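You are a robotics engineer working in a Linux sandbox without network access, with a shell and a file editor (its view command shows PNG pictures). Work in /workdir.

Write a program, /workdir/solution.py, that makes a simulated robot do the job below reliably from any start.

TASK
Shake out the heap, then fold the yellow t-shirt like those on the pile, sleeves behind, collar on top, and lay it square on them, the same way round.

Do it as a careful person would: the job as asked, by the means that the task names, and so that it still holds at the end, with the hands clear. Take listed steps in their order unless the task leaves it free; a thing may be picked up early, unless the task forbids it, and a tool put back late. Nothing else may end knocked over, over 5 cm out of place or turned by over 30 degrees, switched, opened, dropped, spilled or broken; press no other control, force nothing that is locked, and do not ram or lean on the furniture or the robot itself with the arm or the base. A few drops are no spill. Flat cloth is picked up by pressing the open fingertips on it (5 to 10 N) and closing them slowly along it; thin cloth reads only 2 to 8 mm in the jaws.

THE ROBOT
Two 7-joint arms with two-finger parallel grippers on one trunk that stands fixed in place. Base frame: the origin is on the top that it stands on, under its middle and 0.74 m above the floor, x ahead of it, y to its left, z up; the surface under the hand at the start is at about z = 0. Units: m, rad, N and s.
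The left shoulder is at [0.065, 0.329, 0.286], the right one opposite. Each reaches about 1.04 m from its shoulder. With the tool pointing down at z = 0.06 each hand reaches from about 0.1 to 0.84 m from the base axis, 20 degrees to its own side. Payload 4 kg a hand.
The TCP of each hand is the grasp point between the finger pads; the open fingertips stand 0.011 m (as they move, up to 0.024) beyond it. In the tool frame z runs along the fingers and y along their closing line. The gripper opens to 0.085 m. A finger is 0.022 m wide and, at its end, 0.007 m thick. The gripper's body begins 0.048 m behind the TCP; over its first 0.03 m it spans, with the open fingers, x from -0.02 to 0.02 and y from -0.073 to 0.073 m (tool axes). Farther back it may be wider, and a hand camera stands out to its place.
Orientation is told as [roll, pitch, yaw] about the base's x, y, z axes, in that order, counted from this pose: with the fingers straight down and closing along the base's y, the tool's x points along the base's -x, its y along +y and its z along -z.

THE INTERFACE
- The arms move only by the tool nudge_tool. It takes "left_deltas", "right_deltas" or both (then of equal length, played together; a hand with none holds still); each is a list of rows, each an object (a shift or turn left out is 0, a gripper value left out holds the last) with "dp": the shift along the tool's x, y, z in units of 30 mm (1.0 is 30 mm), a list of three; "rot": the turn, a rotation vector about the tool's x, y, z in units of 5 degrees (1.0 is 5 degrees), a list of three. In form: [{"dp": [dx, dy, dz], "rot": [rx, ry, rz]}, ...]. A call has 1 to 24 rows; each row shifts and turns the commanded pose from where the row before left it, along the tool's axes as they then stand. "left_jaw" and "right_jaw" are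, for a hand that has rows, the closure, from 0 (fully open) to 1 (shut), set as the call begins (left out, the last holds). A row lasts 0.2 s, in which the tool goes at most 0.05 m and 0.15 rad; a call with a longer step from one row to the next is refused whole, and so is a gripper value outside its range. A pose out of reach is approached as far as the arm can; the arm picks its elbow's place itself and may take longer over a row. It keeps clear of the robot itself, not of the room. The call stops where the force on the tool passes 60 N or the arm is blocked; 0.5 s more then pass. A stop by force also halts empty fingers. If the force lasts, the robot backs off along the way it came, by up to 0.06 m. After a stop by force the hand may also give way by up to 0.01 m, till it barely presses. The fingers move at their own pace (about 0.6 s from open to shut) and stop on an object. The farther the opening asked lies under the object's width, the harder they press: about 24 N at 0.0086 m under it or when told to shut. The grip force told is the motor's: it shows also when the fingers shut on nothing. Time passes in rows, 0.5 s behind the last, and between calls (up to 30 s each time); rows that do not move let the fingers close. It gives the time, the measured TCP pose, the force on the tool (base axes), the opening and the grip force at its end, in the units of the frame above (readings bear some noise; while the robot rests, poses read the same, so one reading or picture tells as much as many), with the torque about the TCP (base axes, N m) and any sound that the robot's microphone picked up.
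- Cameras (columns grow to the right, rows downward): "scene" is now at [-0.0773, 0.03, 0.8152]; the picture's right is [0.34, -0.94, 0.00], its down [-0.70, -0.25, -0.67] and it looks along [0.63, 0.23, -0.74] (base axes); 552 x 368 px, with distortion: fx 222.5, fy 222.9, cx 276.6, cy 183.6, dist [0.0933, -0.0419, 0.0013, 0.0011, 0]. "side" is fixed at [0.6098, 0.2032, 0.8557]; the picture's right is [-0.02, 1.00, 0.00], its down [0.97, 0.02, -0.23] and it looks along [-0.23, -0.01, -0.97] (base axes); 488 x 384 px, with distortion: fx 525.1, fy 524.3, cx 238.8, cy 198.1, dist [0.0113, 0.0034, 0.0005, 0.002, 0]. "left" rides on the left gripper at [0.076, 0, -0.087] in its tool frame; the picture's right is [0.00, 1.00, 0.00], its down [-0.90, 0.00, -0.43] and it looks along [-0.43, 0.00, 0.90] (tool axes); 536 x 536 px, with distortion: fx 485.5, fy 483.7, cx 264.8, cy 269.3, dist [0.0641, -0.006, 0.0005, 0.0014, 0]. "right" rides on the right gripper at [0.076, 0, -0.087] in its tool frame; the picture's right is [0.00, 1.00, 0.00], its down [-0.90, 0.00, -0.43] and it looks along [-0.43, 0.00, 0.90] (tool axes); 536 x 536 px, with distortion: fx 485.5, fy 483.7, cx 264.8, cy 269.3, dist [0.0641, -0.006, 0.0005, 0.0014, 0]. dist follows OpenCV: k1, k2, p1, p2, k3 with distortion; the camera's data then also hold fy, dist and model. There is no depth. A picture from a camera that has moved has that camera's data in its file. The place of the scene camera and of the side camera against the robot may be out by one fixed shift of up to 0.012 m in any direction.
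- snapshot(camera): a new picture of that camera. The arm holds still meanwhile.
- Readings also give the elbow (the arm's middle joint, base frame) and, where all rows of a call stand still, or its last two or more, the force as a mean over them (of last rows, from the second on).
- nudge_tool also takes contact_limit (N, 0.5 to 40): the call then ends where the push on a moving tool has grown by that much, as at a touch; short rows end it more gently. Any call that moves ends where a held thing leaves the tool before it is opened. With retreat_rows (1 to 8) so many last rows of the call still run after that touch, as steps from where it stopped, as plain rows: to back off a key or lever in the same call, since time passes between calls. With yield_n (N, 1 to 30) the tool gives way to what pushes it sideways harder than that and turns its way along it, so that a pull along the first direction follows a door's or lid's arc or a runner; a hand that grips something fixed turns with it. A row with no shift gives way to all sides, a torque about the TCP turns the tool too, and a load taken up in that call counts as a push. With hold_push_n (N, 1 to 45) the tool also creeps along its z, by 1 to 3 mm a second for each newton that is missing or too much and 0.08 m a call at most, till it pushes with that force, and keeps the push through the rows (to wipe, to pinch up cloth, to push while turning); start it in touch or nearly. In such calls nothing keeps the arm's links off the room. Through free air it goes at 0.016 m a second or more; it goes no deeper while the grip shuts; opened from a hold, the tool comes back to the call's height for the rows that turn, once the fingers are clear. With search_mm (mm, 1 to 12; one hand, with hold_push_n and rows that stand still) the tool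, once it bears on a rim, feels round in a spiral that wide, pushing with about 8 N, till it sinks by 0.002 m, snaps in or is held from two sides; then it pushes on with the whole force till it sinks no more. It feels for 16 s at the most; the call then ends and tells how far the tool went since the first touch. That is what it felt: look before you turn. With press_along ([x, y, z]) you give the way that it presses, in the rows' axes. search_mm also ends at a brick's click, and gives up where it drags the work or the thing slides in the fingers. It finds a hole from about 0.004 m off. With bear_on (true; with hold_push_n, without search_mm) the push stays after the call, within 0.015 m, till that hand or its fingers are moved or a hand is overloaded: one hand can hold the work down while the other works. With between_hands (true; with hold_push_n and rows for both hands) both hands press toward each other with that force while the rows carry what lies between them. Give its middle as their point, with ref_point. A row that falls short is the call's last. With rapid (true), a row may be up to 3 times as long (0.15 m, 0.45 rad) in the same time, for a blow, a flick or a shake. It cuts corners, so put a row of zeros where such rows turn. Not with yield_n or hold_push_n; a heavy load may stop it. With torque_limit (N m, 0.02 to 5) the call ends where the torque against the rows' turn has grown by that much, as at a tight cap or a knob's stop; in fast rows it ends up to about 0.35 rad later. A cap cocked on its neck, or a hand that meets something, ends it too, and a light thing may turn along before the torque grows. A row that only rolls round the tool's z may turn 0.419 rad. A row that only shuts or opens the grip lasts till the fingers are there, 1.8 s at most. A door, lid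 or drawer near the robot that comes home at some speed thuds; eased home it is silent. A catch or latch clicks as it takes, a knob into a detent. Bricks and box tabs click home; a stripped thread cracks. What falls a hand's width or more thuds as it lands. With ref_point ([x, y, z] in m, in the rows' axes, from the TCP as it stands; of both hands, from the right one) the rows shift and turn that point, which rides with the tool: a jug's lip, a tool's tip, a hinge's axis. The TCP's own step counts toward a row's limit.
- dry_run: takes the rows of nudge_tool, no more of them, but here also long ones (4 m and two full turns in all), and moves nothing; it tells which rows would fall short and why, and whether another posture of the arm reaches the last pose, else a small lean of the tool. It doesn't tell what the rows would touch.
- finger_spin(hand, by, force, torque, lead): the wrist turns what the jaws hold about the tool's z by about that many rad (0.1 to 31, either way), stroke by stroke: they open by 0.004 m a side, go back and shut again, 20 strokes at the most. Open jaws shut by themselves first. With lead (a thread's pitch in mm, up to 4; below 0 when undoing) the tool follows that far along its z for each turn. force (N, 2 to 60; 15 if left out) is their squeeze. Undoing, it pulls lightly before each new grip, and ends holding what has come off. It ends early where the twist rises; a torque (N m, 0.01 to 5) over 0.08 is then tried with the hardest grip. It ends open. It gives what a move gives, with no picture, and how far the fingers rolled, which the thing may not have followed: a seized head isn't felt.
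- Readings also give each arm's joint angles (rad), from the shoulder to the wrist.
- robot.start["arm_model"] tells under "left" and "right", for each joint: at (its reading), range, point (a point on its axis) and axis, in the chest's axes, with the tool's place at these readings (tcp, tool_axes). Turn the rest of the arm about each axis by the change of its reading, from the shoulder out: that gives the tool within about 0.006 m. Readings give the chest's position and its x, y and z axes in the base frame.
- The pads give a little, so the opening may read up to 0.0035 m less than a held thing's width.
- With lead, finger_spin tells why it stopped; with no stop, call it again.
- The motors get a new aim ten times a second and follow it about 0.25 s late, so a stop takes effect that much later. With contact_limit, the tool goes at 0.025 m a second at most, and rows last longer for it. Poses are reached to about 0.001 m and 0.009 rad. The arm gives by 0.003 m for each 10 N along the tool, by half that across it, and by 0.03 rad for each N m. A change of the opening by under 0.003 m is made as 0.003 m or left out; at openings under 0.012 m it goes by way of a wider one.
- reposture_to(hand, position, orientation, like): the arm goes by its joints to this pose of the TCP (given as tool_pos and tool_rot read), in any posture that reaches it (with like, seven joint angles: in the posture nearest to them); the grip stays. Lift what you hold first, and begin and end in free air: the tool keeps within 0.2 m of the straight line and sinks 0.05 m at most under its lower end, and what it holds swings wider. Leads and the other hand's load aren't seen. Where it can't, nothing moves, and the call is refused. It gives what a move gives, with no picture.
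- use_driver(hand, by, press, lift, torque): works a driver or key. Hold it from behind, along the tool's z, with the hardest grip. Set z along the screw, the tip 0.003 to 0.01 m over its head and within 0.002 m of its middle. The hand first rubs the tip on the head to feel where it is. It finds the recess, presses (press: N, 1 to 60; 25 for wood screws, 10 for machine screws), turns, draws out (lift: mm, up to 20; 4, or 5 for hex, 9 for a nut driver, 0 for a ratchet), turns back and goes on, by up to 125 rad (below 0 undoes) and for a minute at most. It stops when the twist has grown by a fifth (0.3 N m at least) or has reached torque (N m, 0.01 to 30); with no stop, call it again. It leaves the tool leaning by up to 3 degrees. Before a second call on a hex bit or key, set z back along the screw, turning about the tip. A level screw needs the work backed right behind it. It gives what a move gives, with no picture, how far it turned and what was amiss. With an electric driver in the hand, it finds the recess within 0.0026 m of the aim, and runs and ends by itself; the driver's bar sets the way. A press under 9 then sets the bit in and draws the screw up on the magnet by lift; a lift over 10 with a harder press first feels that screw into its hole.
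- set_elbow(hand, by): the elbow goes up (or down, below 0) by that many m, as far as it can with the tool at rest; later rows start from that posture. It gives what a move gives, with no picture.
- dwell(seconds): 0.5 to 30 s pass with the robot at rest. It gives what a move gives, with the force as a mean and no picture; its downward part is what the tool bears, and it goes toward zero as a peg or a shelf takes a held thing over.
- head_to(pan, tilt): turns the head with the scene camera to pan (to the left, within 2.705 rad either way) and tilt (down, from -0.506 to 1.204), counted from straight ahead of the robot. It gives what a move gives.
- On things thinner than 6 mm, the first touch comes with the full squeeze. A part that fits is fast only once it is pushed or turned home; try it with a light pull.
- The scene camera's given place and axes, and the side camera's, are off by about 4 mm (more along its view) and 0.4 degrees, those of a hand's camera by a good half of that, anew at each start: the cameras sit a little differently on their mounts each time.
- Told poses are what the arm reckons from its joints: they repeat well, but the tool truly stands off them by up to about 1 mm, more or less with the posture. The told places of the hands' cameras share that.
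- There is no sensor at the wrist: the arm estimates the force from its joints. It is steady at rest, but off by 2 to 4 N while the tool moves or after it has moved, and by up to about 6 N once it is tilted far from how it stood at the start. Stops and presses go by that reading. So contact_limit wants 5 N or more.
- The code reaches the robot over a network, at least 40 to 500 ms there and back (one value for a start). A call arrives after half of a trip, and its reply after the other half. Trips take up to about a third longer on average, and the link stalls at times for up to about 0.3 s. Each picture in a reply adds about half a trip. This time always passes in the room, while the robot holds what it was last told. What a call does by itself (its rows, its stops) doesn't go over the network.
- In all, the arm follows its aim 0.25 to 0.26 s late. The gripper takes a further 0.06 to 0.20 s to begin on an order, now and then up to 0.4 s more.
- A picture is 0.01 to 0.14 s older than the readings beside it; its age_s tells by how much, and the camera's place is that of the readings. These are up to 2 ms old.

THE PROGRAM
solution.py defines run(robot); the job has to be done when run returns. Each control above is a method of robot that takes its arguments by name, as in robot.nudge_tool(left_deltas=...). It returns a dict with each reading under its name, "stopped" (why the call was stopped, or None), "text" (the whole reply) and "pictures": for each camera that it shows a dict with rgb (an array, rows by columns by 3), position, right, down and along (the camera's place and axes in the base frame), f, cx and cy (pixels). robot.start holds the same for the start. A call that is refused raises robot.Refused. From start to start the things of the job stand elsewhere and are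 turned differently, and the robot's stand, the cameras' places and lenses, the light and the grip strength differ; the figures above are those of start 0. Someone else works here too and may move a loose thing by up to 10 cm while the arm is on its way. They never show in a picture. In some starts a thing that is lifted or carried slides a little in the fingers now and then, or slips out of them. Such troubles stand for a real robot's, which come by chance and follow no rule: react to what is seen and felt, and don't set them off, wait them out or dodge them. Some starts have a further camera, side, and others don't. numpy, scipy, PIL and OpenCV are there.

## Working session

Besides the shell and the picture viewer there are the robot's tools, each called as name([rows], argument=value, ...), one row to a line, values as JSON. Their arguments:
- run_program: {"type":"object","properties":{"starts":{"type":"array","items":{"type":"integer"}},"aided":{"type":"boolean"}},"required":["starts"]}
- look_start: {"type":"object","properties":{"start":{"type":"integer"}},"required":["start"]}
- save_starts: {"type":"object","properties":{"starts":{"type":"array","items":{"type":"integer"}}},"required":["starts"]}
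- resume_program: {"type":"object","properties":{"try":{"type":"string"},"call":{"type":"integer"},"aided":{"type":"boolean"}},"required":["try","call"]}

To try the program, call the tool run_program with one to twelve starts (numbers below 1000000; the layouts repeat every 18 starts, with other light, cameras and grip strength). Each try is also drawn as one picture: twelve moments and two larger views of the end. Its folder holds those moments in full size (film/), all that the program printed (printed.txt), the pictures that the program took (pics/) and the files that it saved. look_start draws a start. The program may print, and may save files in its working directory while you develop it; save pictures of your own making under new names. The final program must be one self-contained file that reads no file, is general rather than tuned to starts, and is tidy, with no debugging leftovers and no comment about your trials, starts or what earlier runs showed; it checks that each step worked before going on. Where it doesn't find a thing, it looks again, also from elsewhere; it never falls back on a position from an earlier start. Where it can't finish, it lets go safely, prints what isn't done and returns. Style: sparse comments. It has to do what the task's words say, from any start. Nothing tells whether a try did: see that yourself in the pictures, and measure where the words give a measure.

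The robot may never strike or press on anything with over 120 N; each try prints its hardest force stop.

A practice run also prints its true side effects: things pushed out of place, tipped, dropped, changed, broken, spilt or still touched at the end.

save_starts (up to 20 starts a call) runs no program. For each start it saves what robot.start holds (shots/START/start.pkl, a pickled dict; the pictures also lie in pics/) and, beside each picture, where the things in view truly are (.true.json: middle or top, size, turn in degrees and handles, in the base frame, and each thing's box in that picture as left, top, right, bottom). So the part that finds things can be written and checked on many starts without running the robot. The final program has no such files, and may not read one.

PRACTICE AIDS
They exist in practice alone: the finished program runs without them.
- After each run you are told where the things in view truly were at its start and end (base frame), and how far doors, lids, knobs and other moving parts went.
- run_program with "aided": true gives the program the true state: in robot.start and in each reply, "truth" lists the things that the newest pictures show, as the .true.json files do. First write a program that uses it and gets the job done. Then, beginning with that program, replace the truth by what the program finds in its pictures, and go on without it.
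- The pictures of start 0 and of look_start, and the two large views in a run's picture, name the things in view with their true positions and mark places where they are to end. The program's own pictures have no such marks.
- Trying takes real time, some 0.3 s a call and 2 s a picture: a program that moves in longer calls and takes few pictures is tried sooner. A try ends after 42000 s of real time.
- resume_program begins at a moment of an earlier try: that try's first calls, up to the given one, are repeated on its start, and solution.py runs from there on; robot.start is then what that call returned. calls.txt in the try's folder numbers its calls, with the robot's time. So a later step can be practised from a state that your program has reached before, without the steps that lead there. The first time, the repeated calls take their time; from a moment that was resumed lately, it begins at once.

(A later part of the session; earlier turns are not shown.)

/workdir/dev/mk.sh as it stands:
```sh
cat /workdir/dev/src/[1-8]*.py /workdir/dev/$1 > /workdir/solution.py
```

```bash
cd /workdir/dev; cat src/5_job.py; cat src/8_log.py; cat x3.py
```

```text
UPRIGHT = (0.0, 0.0)


class Hands:
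    """Looking, pinching and carrying."""

    def __init__(self, robot):
        self.robot, self.arms = robot, Arms(robot)
        self.room = self.cloth = self.pile = self.line = None
        self.yaws = {}

    def view(self, camera):
        reply = self.robot.snapshot(camera=camera)
        return View(camera, reply['pictures'][camera], self.arms.last)

    def look(self, left, right=None, height=0.58, aside=0.1):
        targets = {'left': left, 'right': left if right is None else right}
        poses = choose({h: look_options(h, targets[h], height, aside) for h in HANDS}, 0.06)[0]
        self.arms.travel(poses, {h: FULL for h in HANDS})
        self.arms.unwind()
        self.arms.settle({})
        return [self.view(h) for h in HANDS]

    def survey(self):
        views = self.look(vec(0.35, 0.42), vec(0.35, -0.15)) + [self.view('scene')]
        self.room = Room(views)
        self.cloth = Cloth(views, grown(self.room.top, 0.03))
        self.room.update(views, self.cloth)
        self.pile = Pile(views, 0.05)

    def see_pile(self):
        self.pile = Pile(self.look(self.pile.middle, height=0.5, aside=0.2))

    def see_cloth(self, near=None, z=0.003):
        near = self.cloth.middle if near is None else near
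        for _ in range(3):
            views = self.look(near)
            try:
                self.cloth = Cloth(views, grown(self.room.top, 0.03), z)
            except Trouble:
                self.survey()
            else:
                self.room.update(views, self.cloth)
                if self.cloth.whole:
                    return
            near = self.cloth.middle

    def check_unmoved(self, points, z):
        """Compares what the hovering hands see with the last look."""
        rim = grown(self.cloth.mask, 0.012) & grown(~self.cloth.mask, 0.012)
        for h, point in points.items():
            *hsv, seen = self.view(h).on(z)
            near = seen & ~rim & (norm(GRID - point, axis=-1) < 0.07)
            if area(near & np.where(self.cloth.mask, green(*hsv), yellow(*hsv) & ~self.room.things)) > 0.0018:
                raise Missed('the shirt has been moved')

    def level(self, point):
        """The height of what the cloth rests on."""
        return self.pile.top if sample(grown(self.pile.mask, 0.01), point) else 0.0

    def pinch(self, grips, gap=0.03, scoop=0.08, later=None, hover=0.08):
        """Takes the cloth at its edge; a grip is the point on the edge, the way inward and the slack in that way."""
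        arms, options, crowded = self.arms, {}, grown(self.room.things, 0.012)
        for h, (edge, inward, slack) in grips.items():
            level = self.level(edge + inward * gap)
            deeper = [d for d in (0, 0.005, 0.01) if level or not sample(crowded, edge + inward * (d - 0.007))] + [0.015]
            q, cost = pinch_options(h, edge + inward * (gap / 2 - 0.003 + deeper[0]), inward, slack,
                                    later[h] if later else (), scoop, gap)
            options[h] = self.room.weigh(h, (shifted(q, level), cost))
        low = choose(options)[0]
        above = {h: shifted(low[h], hover) if h in low else parked(h) for h in HANDS}
        arms.travel(above, {h: gap for h in low})
        if arms.wound_up(1.2):
            arms.move([{h: shifted(above[h], 0.1) for h in low}])
            arms.unwind(1.2)
            arms.move([above])
        self.check_unmoved({h: grips[h][0] for h in low}, level + 0.006)
        arms.move([{h: shifted(low[h], dz) for h in low} for dz in (0.014, 0.002)], [0.04, 0.006])
        # The hand slides inward by what its inner finger will come back, so that closing doesn't drag the shirt.
        closing = {h: perp(heading(low[h][3])) for h in low}
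        slides = {h: closing[h] * np.sign(closing[h] @ grips[h][1]) * gap / 2 for h in low}
        arms.call([{h: shifted(arms.aim[h], 0, slides[h] * k) for h in low} for k in (0, 0, 0, 0.5, 1)], hold_push_n=7)
        arms.call([{h: shifted(arms.aim[h], 0.0001 * k) for h in low} for k in (1, 2, 3, 4)], {h: 0.0 for h in low})
        self.yaws = {h: low[h][3] for h in low}
        if not self.holding():
            self.let_go(np.zeros(2), gap)
            raise Missed('a pinch came up empty')
        if len(low) == 2:
            self.line = unit(self.tip('left') - self.tip('right'))

    def holding(self):
        return all(0.0006 < self.arms.opening(h) < 0.025 for h in self.yaws)

    def tip(self, h):
        return fingertips(self.arms.aim[h])[:2]

    def held(self):
        """The middle between the hands, and their span."""
        return (self.tip('left') + self.tip('right')) / 2, norm(self.tip('left') - self.tip('right'))

    def poses(self, points, lean, turn=0.0, before=None):
        before = before or self.arms.aim
        return choose({h: self.room.weigh(h, carry_options(h, points[h], self.yaws[h] + turn, lean, before[h]))
                       for h in points}, 0.02)[0]

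    def route(self, stops):
        """Stages for both hands on one edge; a stop is its middle, the line to the left hand, span, height and lean."""
        stages, before = [], None
        for middle, line, span, z, lean in stops:
            points = {h: vec(*(middle + SIDE[h] * line * span / 2), z) for h in HANDS}
            before = self.poses(points, lean, swing(self.line, line), before)
            stages.append(before)
        return stages

    def turning(self, start, end, line, span, z):
        """Stops that carry the hanging shirt from start to end and turn it to the line."""
        turn = swing(self.line, line)
        steps = max(abs(turn) / 0.5, norm(end - start) / 0.2)
        return [(start + (end - start) * k, heading(bearing(self.line) + turn * k), span, z, UPRIGHT)
                for k in np.linspace(0, 1, 2 + int(steps))]

    def fold_over(self, ends, way, z=0.012, lean=0.5):
        """Takes the held edge over in an arc, along the way, to each hand's end."""
        starts = {h: self.tip(h) for h in ends}
        stages, before = [], None
        for k in np.arange(1, 7) / 6:
            ahead, rise = (1 - math.cos(k * math.pi)) / 2, 0.42 * math.sin(k * math.pi)
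            points = {h: vec(*(starts[h] + (ends[h] - starts[h]) * ahead), z * k + rise * norm(ends[h] - starts[h]))
                      for h in ends}
            before = self.poses(points, -way * lean * k * k, before=before)
            stages.append(before)
        self.arms.move(stages, 0.035)
        self.let_go(way)

    def let_go(self, away, gap=0.03, sweep=(0.018, 0.013)):
        """Opens, and draws the fingers away and up by the sweep, so that the held edge falls flat."""
        aims = {h: self.arms.aim[h] for h in self.yaws}
        dips = {h: 0.002 + gap / 2 * abs(axes(q)[2, 1]) for h, q in aims.items()}
        stages = [{h: shifted(q, dips[h] * k + dz, away * d) for h, q in aims.items()}
                  for k, d, dz in ((0.4, 0, 0), (0.8, 0, 0), (1, 0.002, 0), (1, sweep[0] / 2, sweep[1] / 2), (1, *sweep))]
        ease = np.linspace(1, 0, 6)
        above = {h: shifted(stages[-1][h], 0.06, away * 0.01) * np.c_[np.ones((6, 4)), ease, ease] for h in aims}
        stages.append(choose({h: (q, strain(h, q) + 1 - ease) for h, q in above.items()}, 0.02)[0])
        self.arms.move(stages, jaws={h: gap for h in aims})
        self.yaws = {}


class Job(Hands):
    """The steps of the job."""

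    def __init__(self, robot):
        super().__init__(robot)
        self.frame = self.packet = None

    def lay(self, grips, gap, hover, span, hang, end, way, line):
        """Lifts the shirt by two points, shakes it, and draws it down along the way till the hands are at end."""
        arms = self.arms
        start, top = end - way * (hang + 0.035), hang + 0.045
        turn = swing(grips['left'][0] - grips['right'][0], line)
        self.pinch(grips, gap, later={h: [(p + SIDE[h] * line * span / 2, turn) for p in (start, end)] for h in HANDS},
                   hover=hover)
        middle, narrow = self.held()
        centre, aloft = self.cloth.middle, (start + end) / 2
        up = [((2 * middle + centre) / 3, self.line, min(narrow, span), 0.13, UPRIGHT)]
        arms.move(self.route(up + self.turning(centre, aloft, line, span, top)))
        shakes = [(aloft + way * d, line, span, top, UPRIGHT) for d in (0.05, -0.05, 0.05, -0.05, 0.05, 0)]
        arms.move(self.route(shakes), 0.149, rapid=True)
        down = [(start, line, span, hang + 0.02, UPRIGHT), (start + way * 0.05, line, span, hang - 0.04, UPRIGHT),
                (end - way * 0.04, line, span, 0.03, -0.3 * way), (end, line, span, 0.005, -0.5 * way)]
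        arms.move(self.route(down), [0.045, 0.045, 0.045, 0.02])
        self.let_go(way, sweep=(0.032, 0.002))

    def shake_out(self):
        """Lifts the heap by the two tips that lie farthest apart and lays it out toward the robot."""
        points = self.cloth.outline
        a, b = points[list(np.unravel_index(gaps(points, points).argmax(), (len(points),) * 2))]
        a, b = (a, b) if a[1] > b[1] else (b, a)
        grips = {'left': (a, unit(b - a), 0.5), 'right': (b, unit(a - b), 0.5)}
        frame = self.room.place(FROM_CUFFS, self.room.place(FROM_HEM))
        self.lay(grips, 0.035, 0.13, CUFFS, CUFF_HANG, frame.at(CUFF_HANG), -frame.way, frame.across)
        self.frame = frame
        self.see_cloth(frame.at(0.16))

    def lay_from_hem(self, hem, flip):
        """Lifts the shirt by the corners of its hem and lays it flat, the other side up if asked."""
        edges = {}
        for side in (1, -1):
            corner = self.cloth.tip(hem.at(0, side * HALF), hem.way + side * hem.across, 0.05) - side * hem.across * 0.016
            edge = self.cloth.edge(corner - hem.way * 0.03, hem.way, 0.05)
            edges[side] = corner if edge is None else edge
        direct = -1 if flip else 1
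        side = min((1, -1), key=lambda k: 8 * (k != direct) + self.room.pinch_cost(
            {h: edges[k * SIDE[h]] for h in HANDS}, hem.way, (0.5, 0.5)))
        frame = self.room.place(FROM_HEM, mirrored=side != direct)
        self.lay({h: (edges[side * SIDE[h]], -hem.way, 0.5) for h in HANDS}, 0.03, 0.08, HEM_SPAN, HEM_HANG,
                 frame.at(FROM_HEM.held), frame.way, frame.across * side * direct)
        self.frame = frame
        self.see_cloth(frame.at(LENGTH / 2))

    def spread(self):
        """Gets the shirt to lie flat on its front."""
        self.see_cloth()
        for _ in range(7):
            hem, score = find_hem(self.cloth, self.frame)
            try:
                if score < 0.75:
                    self.shake_out()
                    continue
                self.frame = hem.fitted(self.cloth)
                flat = lies_flat(self.cloth, self.frame)
                face_up = self.cloth.area > 0.13 and self.cloth.motif > 0.0012
                if flat and not face_up and self.frame.way[0] > -0.1:
                    return
                self.lay_from_hem(hem, face_up)
            except Missed:
                self.see_cloth()
        raise Trouble('the shirt would not lie flat')

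    def refit(self, folded):
        self.see_cloth(self.frame.at(LENGTH / 2))
        self.frame = self.frame.fitted(self.cloth, folded, FOLD)

    def attempt(self, step, look_again):
        """Does a step, again after a fresh look if the cloth was missed."""
        for _ in range(3):
            try:
                return step()
            except Missed:
                look_again()
        raise Trouble('the shirt could not be pinched')

    def fold_in(self, side, grips):
        frame, inward = self.frame, -side * self.frame.across
        self.pinch(grips)
        reaches = {h: max(side * frame.local(self.tip(h))[1] - FOLD, 0.02) for h in grips}
        self.fold_over({h: self.tip(h) + inward * (2 * reach - 0.006) for h, reach in reaches.items()}, inward)

    def fold_side(self, side):
        """Folds one side onto the back, by its hem corner and its sleeve."""
        frame, inward = self.frame, -side * self.frame.across
        tip = self.cloth.tip(frame.at(0.36, side * SLEEVE), -inward - 0.6 * frame.way, 0.08)
        s = vec(0.018, np.clip(frame.local(tip)[0] - 0.022, 0.31, 0.37))
        edges = frame.at(s, side * frame.side(self.cloth, side, s))
        hands = self.room.share(edges, inward)[1]
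        self.fold_in(side, {h: (edge, inward, slack) for h, edge, slack in zip(hands, edges, SIDE_SLACK)})

    def tuck_in(self, side):
        """Folds in what still sticks out on a folded side; tells whether there was anything."""
        frame, inward = self.frame, -side * self.frame.across
        s = np.arange(0.015, 0.39, 0.005)
        reach = np.convolve(frame.side(self.cloth, side, s), np.ones(3) / 3, 'same')
        if reach.max() < FOLD + 0.018:
            return False
        edge = frame.at(s[reach.argmax()], side * reach.max())
        hand = min(HANDS, key=lambda h: pinch_options(h, edge, inward, 0.5)[1].min())
        self.fold_in(side, {hand: (edge, inward, 0.5)})
        return True

    def fold_across(self):
        """Folds the collar end over onto the hem."""
        frame, t = self.frame, vec(GRIP, -GRIP)
        edges = frame.at(frame.ends(self.cloth, t)[1], t)
        self.pinch({h: (edge, frame.way, 0.3) for h, edge in zip(HANDS, edges)}, 0.035, 0.11)
        places = {h: frame.local(self.tip(h)) for h in HANDS}
        self.fold_over({h: frame.at(LENGTH - 0.017 - s, t) for h, (s, t) in places.items()}, frame.way, 0.016, 0.6)

    def see_packet(self, near, way):
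        self.see_cloth(near, self.level(near) + 0.012)
        self.packet = Packet(self.cloth, way)

    def fold(self):
        folded = ()
        for side in (1, -1):
            self.attempt(lambda: self.fold_side(side), lambda: self.refit(folded))
            folded += (side,)
            self.refit(folded)
            for _ in range(2):
                if not self.attempt(lambda: self.tuck_in(side), lambda: self.refit(folded)):
                    break
                self.refit(folded)
        self.attempt(self.fold_across, lambda: self.refit(folded))

    def carry_packet(self):
        """Takes the packet by all its layers at the collar end and lays it on the pile, fold first."""
        arms, pile, packet, frame = self.arms, self.pile, self.packet, self.packet.frame
        t, way = vec(GRIP, -GRIP), pile.way
        edges = [self.cloth.edge(frame.at(0, a), frame.way, 0.16) for a in t]
        turn = swing(frame.across, perp(way))
        later = {h: [(pile.middle + way * d + SIDE[h] * perp(way) * GRIP, turn) for d in (-0.1, 0.1)] for h in HANDS}
        self.pinch({h: (edge, -frame.way, 0.3) for h, edge in zip(HANDS, edges)}, 0.048, 0.17, later)
        middle, span = self.held()
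        s, t = frame.local(middle)
        hang, base, line = packet.length / 2 - s, self.level(packet.middle), heading(bearing(self.line) + turn)
        old, new = frame.at(packet.length / 2, t), Frame(pile.middle, way).at(packet.length / 2 - 0.006, t)
        up = [(old + frame.way * 0.92 * hang * math.cos(a), self.line, span, base + 0.92 * hang * math.sin(a), UPRIGHT)
              for a in (0.35, 0.7, 1.1)]
        arms.move(self.route(up + self.turning(old, new, line, span, pile.top + hang + 0.035)), 0.035, holding=True)
        self.aloft()
        down = [(new + way * k * hang * math.cos(a), line, span, pile.top + z + k * hang * math.sin(a), -0.6 * math.cos(a) * way)
                for a, k, z in ((1.45, 1, 0.008), (1.1, 0.94, 0.008), (0.7, 0.93, 0.008), (0.3, 0.96, 0.008), (0, 1, 0.013))]
        arms.move(self.route(down), 0.03)
        self.let_go(way, 0.04)

    def aloft(self):
        pass

    def stack(self):
        self.see_pile()
        self.see_packet(self.frame.at(0.1), self.frame.way)
        self.attempt(self.carry_packet, lambda: self.see_packet(self.packet.middle, self.packet.way))
        self.see_packet(self.pile.middle, self.pile.way)


# ---- dev only
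import os, time
class Logged:
    def __init__(s, robot):
        s.r = robot; s.start = robot.start; s.Refused = robot.Refused; s.f = open('log.txt', 'w'); s.t0 = time.time(); s.n = 0; s.t = 0
    def note(s, *a):
        print('#', *a, file=s.f, flush=True)
    def __getattr__(s, name):
        def call(**kw):
            import traceback
            who = '/'.join(f.name for f in traceback.extract_stack()[:-1] if f.name not in ('run', 'call', 'move', '<module>', '<listcomp>', '<dictcomp>') and 'solution' in f.filename)
            s.n += 1
            try: l = getattr(s.r, name)(**kw)
            except s.Refused as e:
                print(s.n, name, 'REFUSED', e, file=s.f, flush=True); raise
            s.t = l.get('time', s.t)
            if name == 'snapshot':
                for t in l.get('truth') or []:
                    if 'yellow' in t['name']:
                        s.truth = t
                        if getattr(s, 'told', None) != t.get('own_corners'): print('   truth', t.get('centre'), t.get('own_corners'), t.get('neck'), t.get('lies_open'), t.get('top_z'), file=s.f, flush=True)
                        s.told = t.get('own_corners')
                print(f"{s.n} snap {kw['camera']}", file=s.f, flush=True)
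                return l
            known = ('time', 'left_', 'right_', 'chest', 'head pan', 'left joints allow', 'right joints allow', 'stops so far')
            extra = [x for x in l['text'].split('\n') if not x.startswith(known)]
            print(f"{s.n} [{s.t:.1f}|{time.time()-s.t0:.0f}] {name[:5]} {who} {len(kw.get('left_deltas') or kw.get('right_deltas') or [])}", *extra, file=s.f)
            for h in HANDS:
                if h + '_tool_pos' not in l: continue
                R = Rotation.from_euler('xyz', l[h + '_tool_rot']).as_matrix() @ DOWN
                q = to_pose(h, vec(*l[h + '_tool_pos']), R, l[h + '_joint angles'][6])
                print(f"      {h[0]} {l[h+'_tool_pos']} {np.degrees(q[3:]).round().astype(int).tolist()} F{l[h+'_force']} w{l[h+'_grip_width']} q{np.round(l[h+'_joint angles'],2).tolist()}", file=s.f, flush=True)
            return l
        return call
START = int(os.getcwd().split('start')[-1].split('_')[0]) if 'start' in os.getcwd() else 0


def fr(f): return '%s %.1f'%(f.hem.round(3),math.degrees(bearing(f.way)))
class Dev(Job):
    def note(s,*a): s.robot.note(*a)
    def lay(s,grips,gap,hover,span,hang,end,way,line):
        s.note('lay to',end.round(3),'%.0f'%math.degrees(bearing(way))); Job.lay(s,grips,gap,hover,span,hang,end,way,line)
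    def see_cloth(s,*a):
        Job.see_cloth(s,*a); C=s.cloth
        if C.area>0.11 or not s.__dict__.get('flat'):
            hem,score=find_hem(C,s.frame); s.note('cloth area %.3f motif %.0f whole %s hem %.2f'%(C.area,C.motif*1e4,C.whole,score),*((fr(hem.fitted(C)),lies_flat(C,hem.fitted(C))) if hem else ()))
    def refit(s,folded):
        Job.refit(s,folded); f=s.frame; S=np.arange(0.02,0.41,0.04)
        s.note('frame',fr(f),'sides',*[(f.side(s.cloth,k,S)*1000).round().astype(int) for k in (1,-1)],'ends',*(f.ends(s.cloth,np.linspace(-.066,.066,3))*1000).round().astype(int))
    def see_pile(s):
        Job.see_pile(s); P=s.pile; s.note('pile',P.middle.round(4),'%.1f top %.3f size %.3f %.3f'%(math.degrees(bearing(P.way)),P.top,P.length,P.width))
    def see_packet(s,*a):
        Job.see_packet(s,*a); P=s.packet; s.note('packet',P.middle.round(4),'%.1f size %.3f %.3f fill %.2f motif %.0f'%(math.degrees(bearing(P.way)),P.length,P.width,P.fill,s.cloth.motif*1e4),'beyond',(P.beyond(s.pile)*1000).round().astype(int).tolist() if norm(P.middle-s.pile.middle)<0.1 else '')
    def pinch(s,*a,**k):
        try: Job.pinch(s,*a,**k)
        except Missed as e: s.note('missed',e); raise
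    def aloft(s):
        for c in ('left','right','scene'): s.view(c)
def run(robot):
    robot=Logged(robot); g=Dev(robot)
    try:
        g.survey(); g.spread(); g.flat=True; g.fold(); g.stack()
    except Trouble as e:
        g.note('TROUBLE',e); g.view('scene')
```

```bash
cd /workdir/dev; sh mk.sh x3.py; python3 -c "import ast;ast.parse(open('/workdir/solution.py').read())"; mkdir -p old/src009; cp src/* x3.py old/src009/
```

```text
(no output)
```

run_program(starts=[216,217,218,219,220,221,222,224,225,228,230,232], aided=true)

```text
start 216: the program ran to its end; ended at 198 s after 93 calls; force stops 0; side effects: none; picture: runs/009_start216/film.png
truly, at the start (base frame, m): yellow t-shirt middle [0.596, 0.237, 0.032], its own corners (two of the hem, then the upper outer ends) [[0.518, 0.221, 0.001], [0.588, 0.239, 0.001], [0.659, 0.146, 0.001], [0.53, 0.305, 0.001]], the middle of its top edge [0.682, 0.226, 0.005], 21% lying open; folded blue t-shirt middle [0.349, -0.025, 0.041], turned -63.0 degrees; folded red t-shirt middle [0.352, -0.033, 0.02], turned -65.0 degrees; purple towel middle [0.598, 0.524, 0.016], its own corners [[0.53, 0.397, 0.001], [0.693, 0.419, 0.012], [0.653, 0.626, 0.001], [0.509, 0.628, 0.001]], 29% lying open; washing board middle [0.351, -0.028, 0.005], turned -64.0 degrees
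truly, at the end (base frame, m): yellow t-shirt middle [0.344, -0.031, 0.068], its own corners (two of the hem, then the upper outer ends) [[0.371, 0.06, 0.068], [0.434, -0.009, 0.065], [0.383, -0.07, 0.071], [0.325, 0.027, 0.066]], the middle of its top edge [0.426, 0.024, 0.057], 24% lying open; folded blue t-shirt middle [0.349, -0.025, 0.041], turned -63.0 degrees

start 217: the program ran to its end; ended at 42 s after 23 calls; force stops 0; side effects: none; picture: runs/009_start217/film.png
truly, at the start (base frame, m): yellow t-shirt middle [0.505, 0.145, 0.032], its own corners (two of the hem, then the upper outer ends) [[0.46, 0.21, 0.001], [0.505, 0.152, 0.001], [0.447, 0.051, 0.001], [0.542, 0.232, 0.001]], the middle of its top edge [0.53, 0.061, 0.005], 20% lying open; folded blue t-shirt middle [0.195, 0.133, 0.041], turned -115.0 degrees; folded red t-shirt middle [0.195, 0.128, 0.02], turned -116.0 degrees; washing board middle [0.194, 0.131, 0.005], turned -116.0 degrees
truly, at the end (base frame, m): yellow t-shirt middle [0.371, 0.376, 0.009], its own corners (two of the hem, then the upper outer ends) [[0.59, 0.393, 0.002], [0.439, 0.137, 0.007], [0.18, 0.261, 0.002], [0.387, 0.612, 0.005]], the middle of its top edge [0.388, 0.364, 0.006], 66% lying open; folded blue t-shirt middle [0.196, 0.123, 0.041], turned -112.0 degrees; folded red t-shirt middle [0.195, 0.117, 0.02], turned -113.0 degrees; washing board middle [0.195, 0.121, 0.005], turned -112.0 degrees

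start 218: the program ran to its end; ended at 203 s after 90 calls; force stops 0; side effects: none; picture: runs/009_start218/film.png
truly, at the start (base frame, m): yellow t-shirt middle [0.589, -0.22, 0.032], its own corners (two of the hem, then the upper outer ends) [[0.577, -0.142, 0.001], [0.591, -0.213, 0.001], [0.495, -0.279, 0.001], [0.66, -0.158, 0.001]], the middle of its top edge [0.574, -0.306, 0.005], 21% lying open; folded blue t-shirt middle [0.296, -0.019, 0.041], turned 156.0 degrees; folded red t-shirt middle [0.295, -0.017, 0.02], turned 154.0 degrees; washing board middle [0.293, -0.018, 0.005], turned 155.0 degrees
truly, at the end (base frame, m): yellow t-shirt middle [0.284, -0.003, 0.067], its own corners (two of the hem, then the upper outer ends) [[0.327, -0.101, 0.064], [0.228, -0.075, 0.062], [0.242, -0.009, 0.062], [0.299, -0.023, 0.057]], the middle of its top edge [0.278, -0.1, 0.054], 25% lying open; folded blue t-shirt middle [0.296, -0.019, 0.041], turned 156.0 degrees

start 219: the program ran to its end; ended at 204 s after 94 calls; force stops 0; side effects: none; picture: runs/009_start219/film.png
truly, at the start (base frame, m): yellow t-shirt middle [0.502, 0.165, 0.032], its own corners (two of the hem, then the upper outer ends) [[0.423, 0.171, 0.001], [0.496, 0.169, 0.001], [0.537, 0.06, 0.001], [0.459, 0.249, 0.001]], the middle of its top edge [0.582, 0.13, 0.005], 20% lying open; folded blue t-shirt middle [0.254, -0.148, 0.041], turned -88.0 degrees; purple towel middle [0.498, 0.424, 0.016], its own corners [[0.43, 0.297, 0.001], [0.593, 0.319, 0.012], [0.553, 0.526, 0.001], [0.409, 0.528, 0.001]], 29% lying open; folded red t-shirt middle [0.257, -0.151, 0.02], turned -89.0 degrees; washing board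 middle [0.254, -0.15, 0.005], turned -89.0 degrees
truly, at the end (base frame, m): yellow t-shirt middle [0.263, -0.147, 0.069], its own corners (two of the hem, then the upper outer ends) [[0.348, -0.124, 0.064], [0.343, -0.176, 0.065], [0.283, -0.151, 0.056], [0.288, -0.158, 0.07]], the middle of its top edge [0.36, -0.151, 0.054], 24% lying open; folded blue t-shirt middle [0.254, -0.148, 0.041], turned -88.0 degrees; folded red t-shirt middle [0.257, -0.151, 0.02], turned -89.0 degrees; washing board middle [0.254, -0.15, 0.005], turned -89.0 degrees

start 220: the program ran to its end; ended at 244 s after 111 calls; force stops 0; side effects: none; picture: runs/009_start220/film.png
truly, at the start (base frame, m): yellow t-shirt middle [0.593, 0.155, 0.032], its own corners (two of the hem, then the upper outer ends) [[0.515, 0.143, 0.001], [0.586, 0.158, 0.001], [0.652, 0.062, 0.001], [0.53, 0.226, 0.001]], the middle of its top edge [0.679, 0.141, 0.005], 21% lying open; purple towel middle [0.598, 0.423, 0.016], its own corners [[0.53, 0.297, 0.001], [0.693, 0.319, 0.012], [0.653, 0.526, 0.001], [0.509, 0.528, 0.001]], 29% lying open; folded blue t-shirt middle [0.332, -0.181, 0.041], turned -64.0 degrees; folded red t-shirt middle [0.335, -0.188, 0.02], turned -66.0 degrees; washing board middle [0.333, -0.183, 0.005], turned -65.0 degrees
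truly, at the end (base frame, m): yellow t-shirt middle [0.399, 0.125, 0.005], its own corners (two of the hem, then the upper outer ends) [[0.662, 0.195, 0.008], [0.553, -0.098, 0.009], [0.236, 0.022, 0.001], [0.377, 0.31, 0.001]], the middle of its top edge [0.214, 0.2, 0.002], 93% lying open

start 221: the program ran to its end; ended at 248 s after 96 calls; force stops 0; side effects: none; picture: runs/009_start221/film.png
truly, at the start (base frame, m): yellow t-shirt middle [0.435, 0.198, 0.032], its own corners (two of the hem, then the upper outer ends) [[0.357, 0.187, 0.001], [0.428, 0.201, 0.001], [0.494, 0.105, 0.001], [0.373, 0.27, 0.001]], the middle of its top edge [0.521, 0.184, 0.005], 20% lying open; purple towel middle [0.498, 0.473, 0.016], its own corners [[0.43, 0.347, 0.001], [0.593, 0.369, 0.012], [0.553, 0.576, 0.001], [0.409, 0.578, 0.001]], 29% lying open; folded blue t-shirt middle [0.224, -0.115, 0.041], turned -103.0 degrees; folded red t-shirt middle [0.223, -0.124, 0.02], turned -104.0 degrees; washing board middle [0.224, -0.118, 0.005], turned -104.0 degrees
truly, at the end (base frame, m): yellow t-shirt middle [0.219, -0.108, 0.07], its own corners (two of the hem, then the upper outer ends) [[0.318, -0.107, 0.066], [0.302, -0.163, 0.066], [0.161, -0.188, 0.079], [0.21, -0.079, 0.082]], the middle of its top edge [0.32, -0.122, 0.063], 24% lying open; folded blue t-shirt middle [0.224, -0.115, 0.041], turned -103.0 degrees; folded red t-shirt middle [0.223, -0.124, 0.02], turned -104.0 degrees; washing board middle [0.224, -0.118, 0.005], turned -104.0 degrees

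start 222: the program ran to its end; ended at 214 s after 90 calls; force stops 0; side effects: none; picture: runs/009_start222/film.png
truly, at the start (base frame, m): yellow t-shirt middle [0.563, 0.059, 0.032], its own corners (two of the hem, then the upper outer ends) [[0.484, 0.054, 0.001], [0.556, 0.063, 0.001], [0.613, -0.039, 0.001], [0.507, 0.136, 0.001]], the middle of its top edge [0.647, 0.037, 0.005], 21% lying open; folded blue t-shirt middle [0.333, -0.216, 0.041], turned -77.0 degrees; purple towel middle [0.598, 0.323, 0.016], its own corners [[0.53, 0.197, 0.001], [0.693, 0.219, 0.012], [0.653, 0.426, 0.001], [0.509, 0.428, 0.001]], 29% lying open; folded red t-shirt middle [0.337, -0.214, 0.02], turned -79.0 degrees; washing board middle [0.334, -0.218, 0.005], turned -78.0 degrees
truly, at the end (base frame, m): yellow t-shirt middle [0.326, -0.222, 0.067], its own corners (two of the hem, then the upper outer ends) [[0.411, -0.196, 0.069], [0.423, -0.234, 0.065], [0.372, -0.268, 0.062], [0.337, -0.209, 0.064]], the middle of its top edge [0.426, -0.208, 0.055], 25% lying open; folded blue t-shirt middle [0.333, -0.216, 0.041], turned -77.0 degrees
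truly, parts that move: noodle machine crank turns from 0 (shut) to 360 (open) degrees: 0 at the start, 0 to 0 on the way, 0 at the end

start 224: the program ran to its end; ended at 50 s after 23 calls; force stops 0; side effects: none; picture: runs/009_start224/film.png
truly, at the start (base frame, m): yellow t-shirt middle [0.568, -0.01, 0.032], its own corners (two of the hem, then the upper outer ends) [[0.489, -0.001, 0.001], [0.561, -0.006, 0.001], [0.599, -0.116, 0.001], [0.526, 0.075, 0.001]], the middle of its top edge [0.646, -0.047, 0.005], 21% lying open; folded blue t-shirt middle [0.35, -0.243, 0.041], turned -68.0 degrees; folded red t-shirt middle [0.354, -0.248, 0.02], turned -69.0 degrees; washing board middle [0.352, -0.245, 0.005], turned -68.0 degrees; purple towel middle [0.598, 0.273, 0.016], its own corners [[0.53, 0.147, 0.001], [0.693, 0.169, 0.012], [0.653, 0.376, 0.001], [0.509, 0.378, 0.001]], 29% lying open
truly, at the end (base frame, m): yellow t-shirt middle [0.325, 0.107, 0.008], its own corners (two of the hem, then the upper outer ends) [[0.514, -0.052, 0.002], [0.199, -0.11, 0.008], [0.106, 0.196, 0.017], [0.496, 0.249, 0.011]], the middle of its top edge [0.321, 0.085, 0.011], 68% lying open; purple towel middle [0.596, 0.28, 0.015], its own corners [[0.504, 0.169, 0.006], [0.694, 0.169, 0.011], [0.656, 0.377, 0.001], [0.504, 0.379, 0.001]], 29% lying open
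truly, parts that move: noodle machine crank turns from 0 (shut) to 360 (open) degrees: 0 at the start, 0 to 0 on the way, 0 at the end

start 225: the program ran to its end; ended at 226 s after 97 calls; force stops 0; side effects: none; picture: runs/009_start225/film.png
truly, at the start (base frame, m): yellow t-shirt middle [0.51, 0.068, 0.032], its own corners (two of the hem, then the upper outer ends) [[0.431, 0.067, 0.001], [0.504, 0.072, 0.001], [0.555, -0.033, 0.001], [0.459, 0.147, 0.001]], the middle of its top edge [0.593, 0.041, 0.005], 21% lying open; purple towel middle [0.548, 0.323, 0.016], its own corners [[0.48, 0.197, 0.001], [0.643, 0.219, 0.012], [0.603, 0.426, 0.001], [0.459, 0.428, 0.001]], 29% lying open; folded blue t-shirt middle [0.284, -0.182, 0.041], turned -107.0 degrees; folded red t-shirt middle [0.283, -0.188, 0.02], turned -108.0 degrees; washing board middle [0.283, -0.184, 0.005], turned -108.0 degrees
truly, at the end (base frame, m): yellow t-shirt middle [0.272, -0.127, 0.054], its own corners (two of the hem, then the upper outer ends) [[0.303, -0.005, 0.028], [0.371, -0.056, 0.009], [0.247, -0.199, 0.069], [0.266, -0.068, 0.027]], the middle of its top edge [0.372, -0.198, 0.053], 34% lying open; folded blue t-shirt middle [0.284, -0.185, 0.041], turned -105.0 degrees; folded red t-shirt middle [0.283, -0.188, 0.02], turned -108.0 degrees; washing board middle [0.283, -0.184, 0.005], turned -108.0 degrees
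truly, parts that move: noodle machine crank turns from 0 (shut) to 360 (open) degrees: 0 at the start, 0 to 0 on the way, 0 at the end

start 228: the program ran to its end; ended at 193 s after 93 calls; force stops 0; side effects: none; picture: runs/009_start228/film.png
truly, at the start (base frame, m): yellow t-shirt middle [0.619, 0.149, 0.032], its own corners (two of the hem, then the upper outer ends) [[0.54, 0.148, 0.001], [0.613, 0.153, 0.001], [0.664, 0.048, 0.001], [0.568, 0.229, 0.001]], the middle of its top edge [0.702, 0.122, 0.005], 21% lying open; folded blue t-shirt middle [0.325, -0.081, 0.041], turned -109.0 degrees; folded red t-shirt middle [0.324, -0.085, 0.02], turned -111.0 degrees; washing board middle [0.325, -0.083, 0.005], turned -110.0 degrees; purple towel middle [0.598, 0.423, 0.016], its own corners [[0.53, 0.297, 0.001], [0.693, 0.319, 0.012], [0.653, 0.526, 0.001], [0.509, 0.528, 0.001]], 29% lying open
truly, at the end (base frame, m): yellow t-shirt middle [0.318, -0.071, 0.068], its own corners (two of the hem, then the upper outer ends) [[0.411, -0.034, 0.067], [0.356, -0.169, 0.079], [0.297, -0.131, 0.062], [0.329, -0.006, 0.071]], the middle of its top edge [0.422, -0.107, 0.066], 25% lying open; folded blue t-shirt middle [0.325, -0.081, 0.041], turned -109.0 degrees
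truly, parts that move: noodle machine crank turns from 0 (shut) to 360 (open) degrees: 0 at the start, 0 to 0 on the way, 0 at the end

start 230: the program ran to its end; ended at 194 s after 95 calls; force stops 0; side effects: none; picture: runs/009_start230/film.png
truly, at the start (base frame, m): yellow t-shirt middle [0.479, 0.248, 0.032], its own corners (two of the hem, then the upper outer ends) [[0.402, 0.228, 0.001], [0.472, 0.25, 0.001], [0.546, 0.16, 0.001], [0.411, 0.313, 0.001]], the middle of its top edge [0.566, 0.241, 0.005], 20% lying open; purple towel middle [0.498, 0.523, 0.016], its own corners [[0.43, 0.397, 0.001], [0.593, 0.419, 0.012], [0.553, 0.626, 0.001], [0.409, 0.628, 0.001]], 29% lying open; folded blue t-shirt middle [0.223, -0.025, 0.041], turned -87.0 degrees; folded red t-shirt middle [0.228, -0.027, 0.02], turned -88.0 degrees; washing board middle [0.224, -0.027, 0.005], turned -87.0 degrees
truly, at the end (base frame, m): yellow t-shirt middle [0.224, -0.026, 0.068], its own corners (two of the hem, then the upper outer ends) [[0.301, 0.056, 0.071], [0.305, -0.061, 0.056], [0.241, -0.055, 0.067], [0.201, 0.026, 0.07]], the middle of its top edge [0.326, -0.014, 0.053], 26% lying open; folded blue t-shirt middle [0.223, -0.025, 0.041], turned -87.0 degrees

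start 232: the program ran to its end; ended at 193 s after 94 calls; force stops 0; side effects: none; picture: runs/009_start232/film.png
truly, at the start (base frame, m): yellow t-shirt middle [0.616, -0.087, 0.032], its own corners (two of the hem, then the upper outer ends) [[0.537, -0.095, 0.001], [0.609, -0.084, 0.001], [0.669, -0.183, 0.001], [0.557, -0.012, 0.001]], the middle of its top edge [0.7, -0.106, 0.005], 20% lying open; folded blue t-shirt middle [0.362, -0.233, 0.041], turned -109.0 degrees; folded red t-shirt middle [0.361, -0.238, 0.02], turned -110.0 degrees; washing board middle [0.362, -0.235, 0.005], turned -109.0 degrees; purple towel middle [0.598, 0.273, 0.016], its own corners [[0.53, 0.147, 0.001], [0.693, 0.169, 0.012], [0.653, 0.376, 0.001], [0.509, 0.378, 0.001]], 29% lying open
truly, at the end (base frame, m): yellow t-shirt middle [0.33, -0.241, 0.065], its own corners (two of the hem, then the upper outer ends) [[0.481, -0.22, 0.085], [0.455, -0.304, 0.081], [0.303, -0.294, 0.068], [0.214, -0.18, 0.006]], the middle of its top edge [0.347, -0.319, 0.081], 31% lying open; folded blue t-shirt middle [0.363, -0.233, 0.041], turned -109.0 degrees
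truly, parts that move: noodle machine crank turns from 0 (shut) to 360 (open) degrees: 0 at the start, 0 to 0 on the way, 0 at the end
```

```bash
cd /workdir/runs; for s in 216 217 218 219 220 221 222 224 225 228 230 232; do echo "== $s"; grep "^#" 009_start$s/log.txt | cut -c1-260; done
```

```text
== 216
# cloth area 0.029 motif 0 whole True hem 0.00
# lay to [0.15 0.38] -180
# cloth area 0.097 motif 2 whole True hem 1.14 [0.298 0.585] 76.5 False
# lay to [0.626 0.185] -20
# cloth area 0.144 motif 0 whole True hem 1.14 [0.635 0.172] -21.0 True
# frame [0.65  0.164] -22.9 sides [51 58 59 67 68 68 69 70 72 75] [160 159 160 164 162 165 178 212 201 176] ends [ -1  -2 133] [431 422 421]
# frame [0.641 0.142] -25.4 sides [73 79 79 83 84 82 81 82 83 84] [79 82 86 87 84 85 84 85 87 86] ends [-7 -2  1] [427 423 430]
# pile [ 0.3498 -0.0287] 26.6 top 0.055 size 0.217 0.185
# packet [0.561  0.1803] -24.6 size 0.220 0.174 fill 0.93 motif 38 beyond 
# packet [ 0.35   -0.0309] 26.6 size 0.212 0.177 fill 0.91 motif 37 beyond [[-3, -6], [-3, -2], [-2, -2], [-2, -6]]
== 217
# cloth area 0.029 motif 0 whole True hem 0.00
# lay to [0.272 0.445] 150
# TROUBLE a pose is out of reach
== 218
# cloth area 0.029 motif 0 whole True hem 0.00
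# lay to [0.471 0.297] 130
# cloth area 0.103 motif 0 whole True hem 1.15 [0.459 0.033] -121.1 False
# lay to [ 0.635 -0.026] -70
# cloth area 0.143 motif 0 whole True hem 1.15 [ 0.642 -0.04 ] -70.0 True
# frame [ 0.641 -0.045] -71.2 sides [78 83 84 87 88 89 88 89 92 93] [162 159 160 163 164 163 184 195 192 170] ends [-1 -3 -3] [427 422 425]
# frame [ 0.64  -0.047] -71.6 sides [79 84 86 87 90 88 87 90 91 93] [89 88 90 91 90 90 89 88 89 89] ends [-5 -2 -2] [428 425 425]
# pile [ 0.2979 -0.0171] -113.3 top 0.052 size 0.220 0.183
# packet [0.6071 0.0475] -70.7 size 0.213 0.183 fill 0.94 motif 31 beyond 
# packet [ 0.285  -0.0069] -101.2 size 0.209 0.185 fill 0.92 motif 35 beyond [[-31, 5], [7, -7], [-23, 36], [16, -39]]
== 219
# cloth area 0.029 motif 0 whole True hem 0.00
# lay to [0.229 0.206] 160
# cloth area 0.100 motif 0 whole True hem 1.15 [ 0.363 -0.03 ] -89.4 False
# lay to [0.556 0.065] -20
# cloth area 0.143 motif 0 whole True hem 1.15 [0.568 0.063] -19.0 True
# frame [0.575 0.056] -20.8 sides [78 80 82 82 82 82 81 80 81 81] [161 158 159 161 162 161 202 201 213 171] ends [ 3  3 -4] [426 421 422]
# frame [0.575 0.054] -20.6 sides [81 83 85 87 86 85 85 82 84 84] [89 89 89 87 85 83 81 77 77 73] ends [-1  7 -1] [423 420 424]
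# pile [ 0.2555 -0.1482] 2.6 top 0.061 size 0.214 0.183
# packet [0.4804 0.0886] -21.8 size 0.201 0.175 fill 0.96 motif 38 beyond 
# packet [ 0.2713 -0.1474] -1.1 size 0.207 0.175 fill 0.89 motif 37 beyond [[18, -11], [7, 2], [-14, -11], [-25, 3]]
== 220
# cloth area 0.029 motif 0 whole True hem 0.00
# lay to [0.332 0.215] 150
# cloth area 0.097 motif 4 whole True hem 0.67 [ 0.43  -0.038] -99.4 False
# lay to [0.362 0.195] 150
# cloth area 0.062 motif 0 whole True hem 0.53 [0.573 0.268] 36.2 False
# lay to [0.342 0.205] 150
# cloth area 0.080 motif 0 whole True hem 0.41 [0.563 0.276] 40.3 False
# lay to [0.332 0.205] 150
# cloth area 0.100 motif 0 whole True hem 0.72 [0.605 0.195] 22.6 False
# lay to [0.299 0.186] 160
# cloth area 0.069 motif 0 whole True hem 0.54 [ 0.374 -0.02 ] -86.0 False
# lay to [0.269 0.186] 160
# cloth area 0.099 motif 0 whole True hem 1.15 [0.541 0.2  ] 24.6 False
# lay to [0.596 0.055] -20
# cloth area 0.138 motif 0 whole True hem 1.13 [0.61  0.044] -21.5 True
# TROUBLE the shirt would not lie flat
== 221
# cloth area 0.028 motif 0 whole True hem 0.00
# lay to [0.252 0.245] 150
# cloth area 0.099 motif 0 whole True hem 1.15 [0.519 0.289] 38.3 False
# lay to [0.527 0.068] -30
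# cloth area 0.143 motif 0 whole True hem 1.14 [0.543 0.059] -29.9 True
# frame [0.544 0.055] -30.6 sides [76 80 82 82 82 83 80 81 82 79] [163 161 162 159 159 160 172 216 208 166] ends [-2 -3  1] [426 423 422]
# frame [0.548 0.055] -29.9 sides [78 81 83 85 86 84 83 84 84 81] [94 91 89 87 86 84 79 79 77 75] ends [-1 -3  0] [429 425 426]
# pile [ 0.227  -0.1158] -12.4 top 0.058 size 0.215 0.185
# packet [0.4673 0.0964] -31.0 size 0.208 0.180 fill 0.90 motif 40 beyond 
# packet [ 0.2232 -0.1139] -16.1 size 0.208 0.187 fill 0.87 motif 34 beyond [[-2, -5], [-14, 7], [7, -7], [-5, 9]]
== 222
# cloth area 0.029 motif 0 whole True hem 0.00
# lay to [0.15 0.34] -180
# cloth area 0.093 motif 3 whole True hem 1.14 [0.311 0.544] 72.9 False
# lay to [ 0.626 -0.005] -20
# cloth area 0.141 motif 0 whole True hem 1.15 [ 0.644 -0.018] -20.2 True
# frame [ 0.647 -0.021] -21.2 sides [80 79 83 85 86 86 85 87 89 90] [159 160 160 163 164 164 186 204 200 169] ends [2 1 2] [426 420 415]
# frame [ 0.645 -0.027] -21.9 sides [87 85 89 90 89 88 89 88 91 92] [90 91 89 90 89 88 87 88 87 88] ends [-2  0  2] [426 422 416]
# pile [ 0.3338 -0.2181] 13.5 top 0.054 size 0.219 0.186
# packet [0.563  0.0099] -22.2 size 0.213 0.185 fill 0.95 motif 32 beyond 
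# packet [ 0.3322 -0.2195] 11.7 size 0.211 0.187 fill 0.89 motif 31 beyond [[-3, -4], [-9, 5], [1, -2], [-5, 3]]
== 224
# cloth area 0.029 motif 0 whole True hem 0.00
# lay to [0.306 0.225] 100
# TROUBLE a pose is out of reach
== 225
# cloth area 0.029 motif 0 whole True hem 0.00
# lay to [ 0.394 -0.091] -110
# cloth area 0.094 motif 0 whole True hem 1.14 [0.397 0.199] 116.0 False
# lay to [ 0.557 -0.002] -30
# cloth area 0.138 motif 0 whole True hem 1.15 [ 0.581 -0.013] -32.3 True
# frame [ 0.581 -0.018] -34.2 sides [82 80 86 87 87 86 86 85 87 85] [159 162 160 161 161 162 206 203 201 167] ends [2 3 7] [424 418 417]
# frame [ 0.58  -0.024] -34.7 sides [85 86 90 92 91 90 89 88 89 88] [94 94 92 91 91 89 86 86 87 85] ends [-5  7  9] [425 419 423]
# pile [ 0.2864 -0.1868] -14.4 top 0.052 size 0.218 0.184
# packet [0.5174 0.0246] -36.1 size 0.221 0.189 fill 0.92 motif 36 beyond 
# TROUBLE a pose is out of reach
== 228
# cloth area 0.029 motif 0 whole True hem 0.00
# lay to [0.15 0.37] -180
# cloth area 0.097 motif 3 whole True hem 1.14 [0.353 0.558] 61.7 False
# lay to [0.597 0.098] -30
# cloth area 0.142 motif 0 whole True hem 1.14 [0.61  0.081] -28.4 True
# frame [0.617 0.064] -31.8 sides [61 60 61 69 73 74 75 76 80 83] [154 160 157 163 162 165 185 192 188 169] ends [  7  -2 112] [427 419 415]
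# frame [0.612 0.052] -33.0 sides [75 71 74 79 82 82 82 84 87 87] [78 80 87 89 89 86 86 86 86 85] ends [16  0  0] [428 421 421]
# pile [ 0.3219 -0.0799] -19.0 top 0.048 size 0.224 0.187
# packet [0.5274 0.1037] -35.0 size 0.197 0.181 fill 0.93 motif 41 beyond 
# packet [ 0.3268 -0.0729] -17.3 size 0.217 0.182 fill 0.91 motif 39 beyond [[-4, 9], [2, -14], [-9, -8], [-3, 3]]
== 230
# cloth area 0.029 motif 0 whole True hem 0.00
# lay to [0.229 0.306] 160
# cloth area 0.097 motif 1 whole True hem 1.13 [0.486 0.413] 41.4 False
# lay to [0.546 0.185] -20
# cloth area 0.140 motif 0 whole True hem 1.14 [0.568 0.189] -20.4 True
# frame [0.572 0.183] -22.4 sides [71 69 78 83 84 87 85 88 85 73] [159 158 159 162 164 165 188 198 200 172] ends [ 5  2 -3] [424 416 407]
# frame [0.572 0.172] -22.9 sides [81 79 84 91 93 94 93 93 92 81] [89 91 93 93 94 93 92 92 92 91] ends [-2  4  2] [426 420 420]
# pile [ 0.2248 -0.0275] 3.4 top 0.057 size 0.217 0.183
# packet [0.4816 0.2077] -21.7 size 0.198 0.194 fill 0.91 motif 38 beyond 
# packet [ 0.2352 -0.0277] 6.6 size 0.213 0.198 fill 0.87 motif 32 beyond [[3, 12], [14, 2], [-18, 14], [-7, 1]]
== 232
# cloth area 0.029 motif 0 whole True hem 0.00
# lay to [0.16 0.29] -180
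# cloth area 0.091 motif 0 whole True hem 1.15 [0.426 0.399] 47.7 False
# lay to [ 0.385 -0.016] -70
# cloth area 0.139 motif 0 whole True hem 1.15 [ 0.39  -0.039] -73.9 True
# cloth area 0.110 motif 0 whole True hem 0.37 [ 0.361 -0.049] -77.2 False
# frame [ 0.388 -0.04 ] -74.7 sides [ 97 100 100 101  99  96  92  95  89  88] [157 160 162 162 161 163 201 192 181 162] ends [ 4 -2 -2] [426 422 418]
# frame [ 0.398 -0.04 ] -73.3 sides [86 91 93 94 94 91 89 90 85 85] [101  96  94  93  91  87  84  82  83  85] ends [-2  4 -2] [427 422 419]
# pile [ 0.3632 -0.2341] -18.1 top 0.051 size 0.216 0.185
# packet [0.3622 0.0542] -67.3 size 0.228 0.191 fill 0.92 motif 0 beyond 
# packet [ 0.3504 -0.238 ] -14.7 size 0.266 0.193 fill 0.83 motif 0 beyond [[8, 4], [19, 4], [30, 20], [41, -12]]
```

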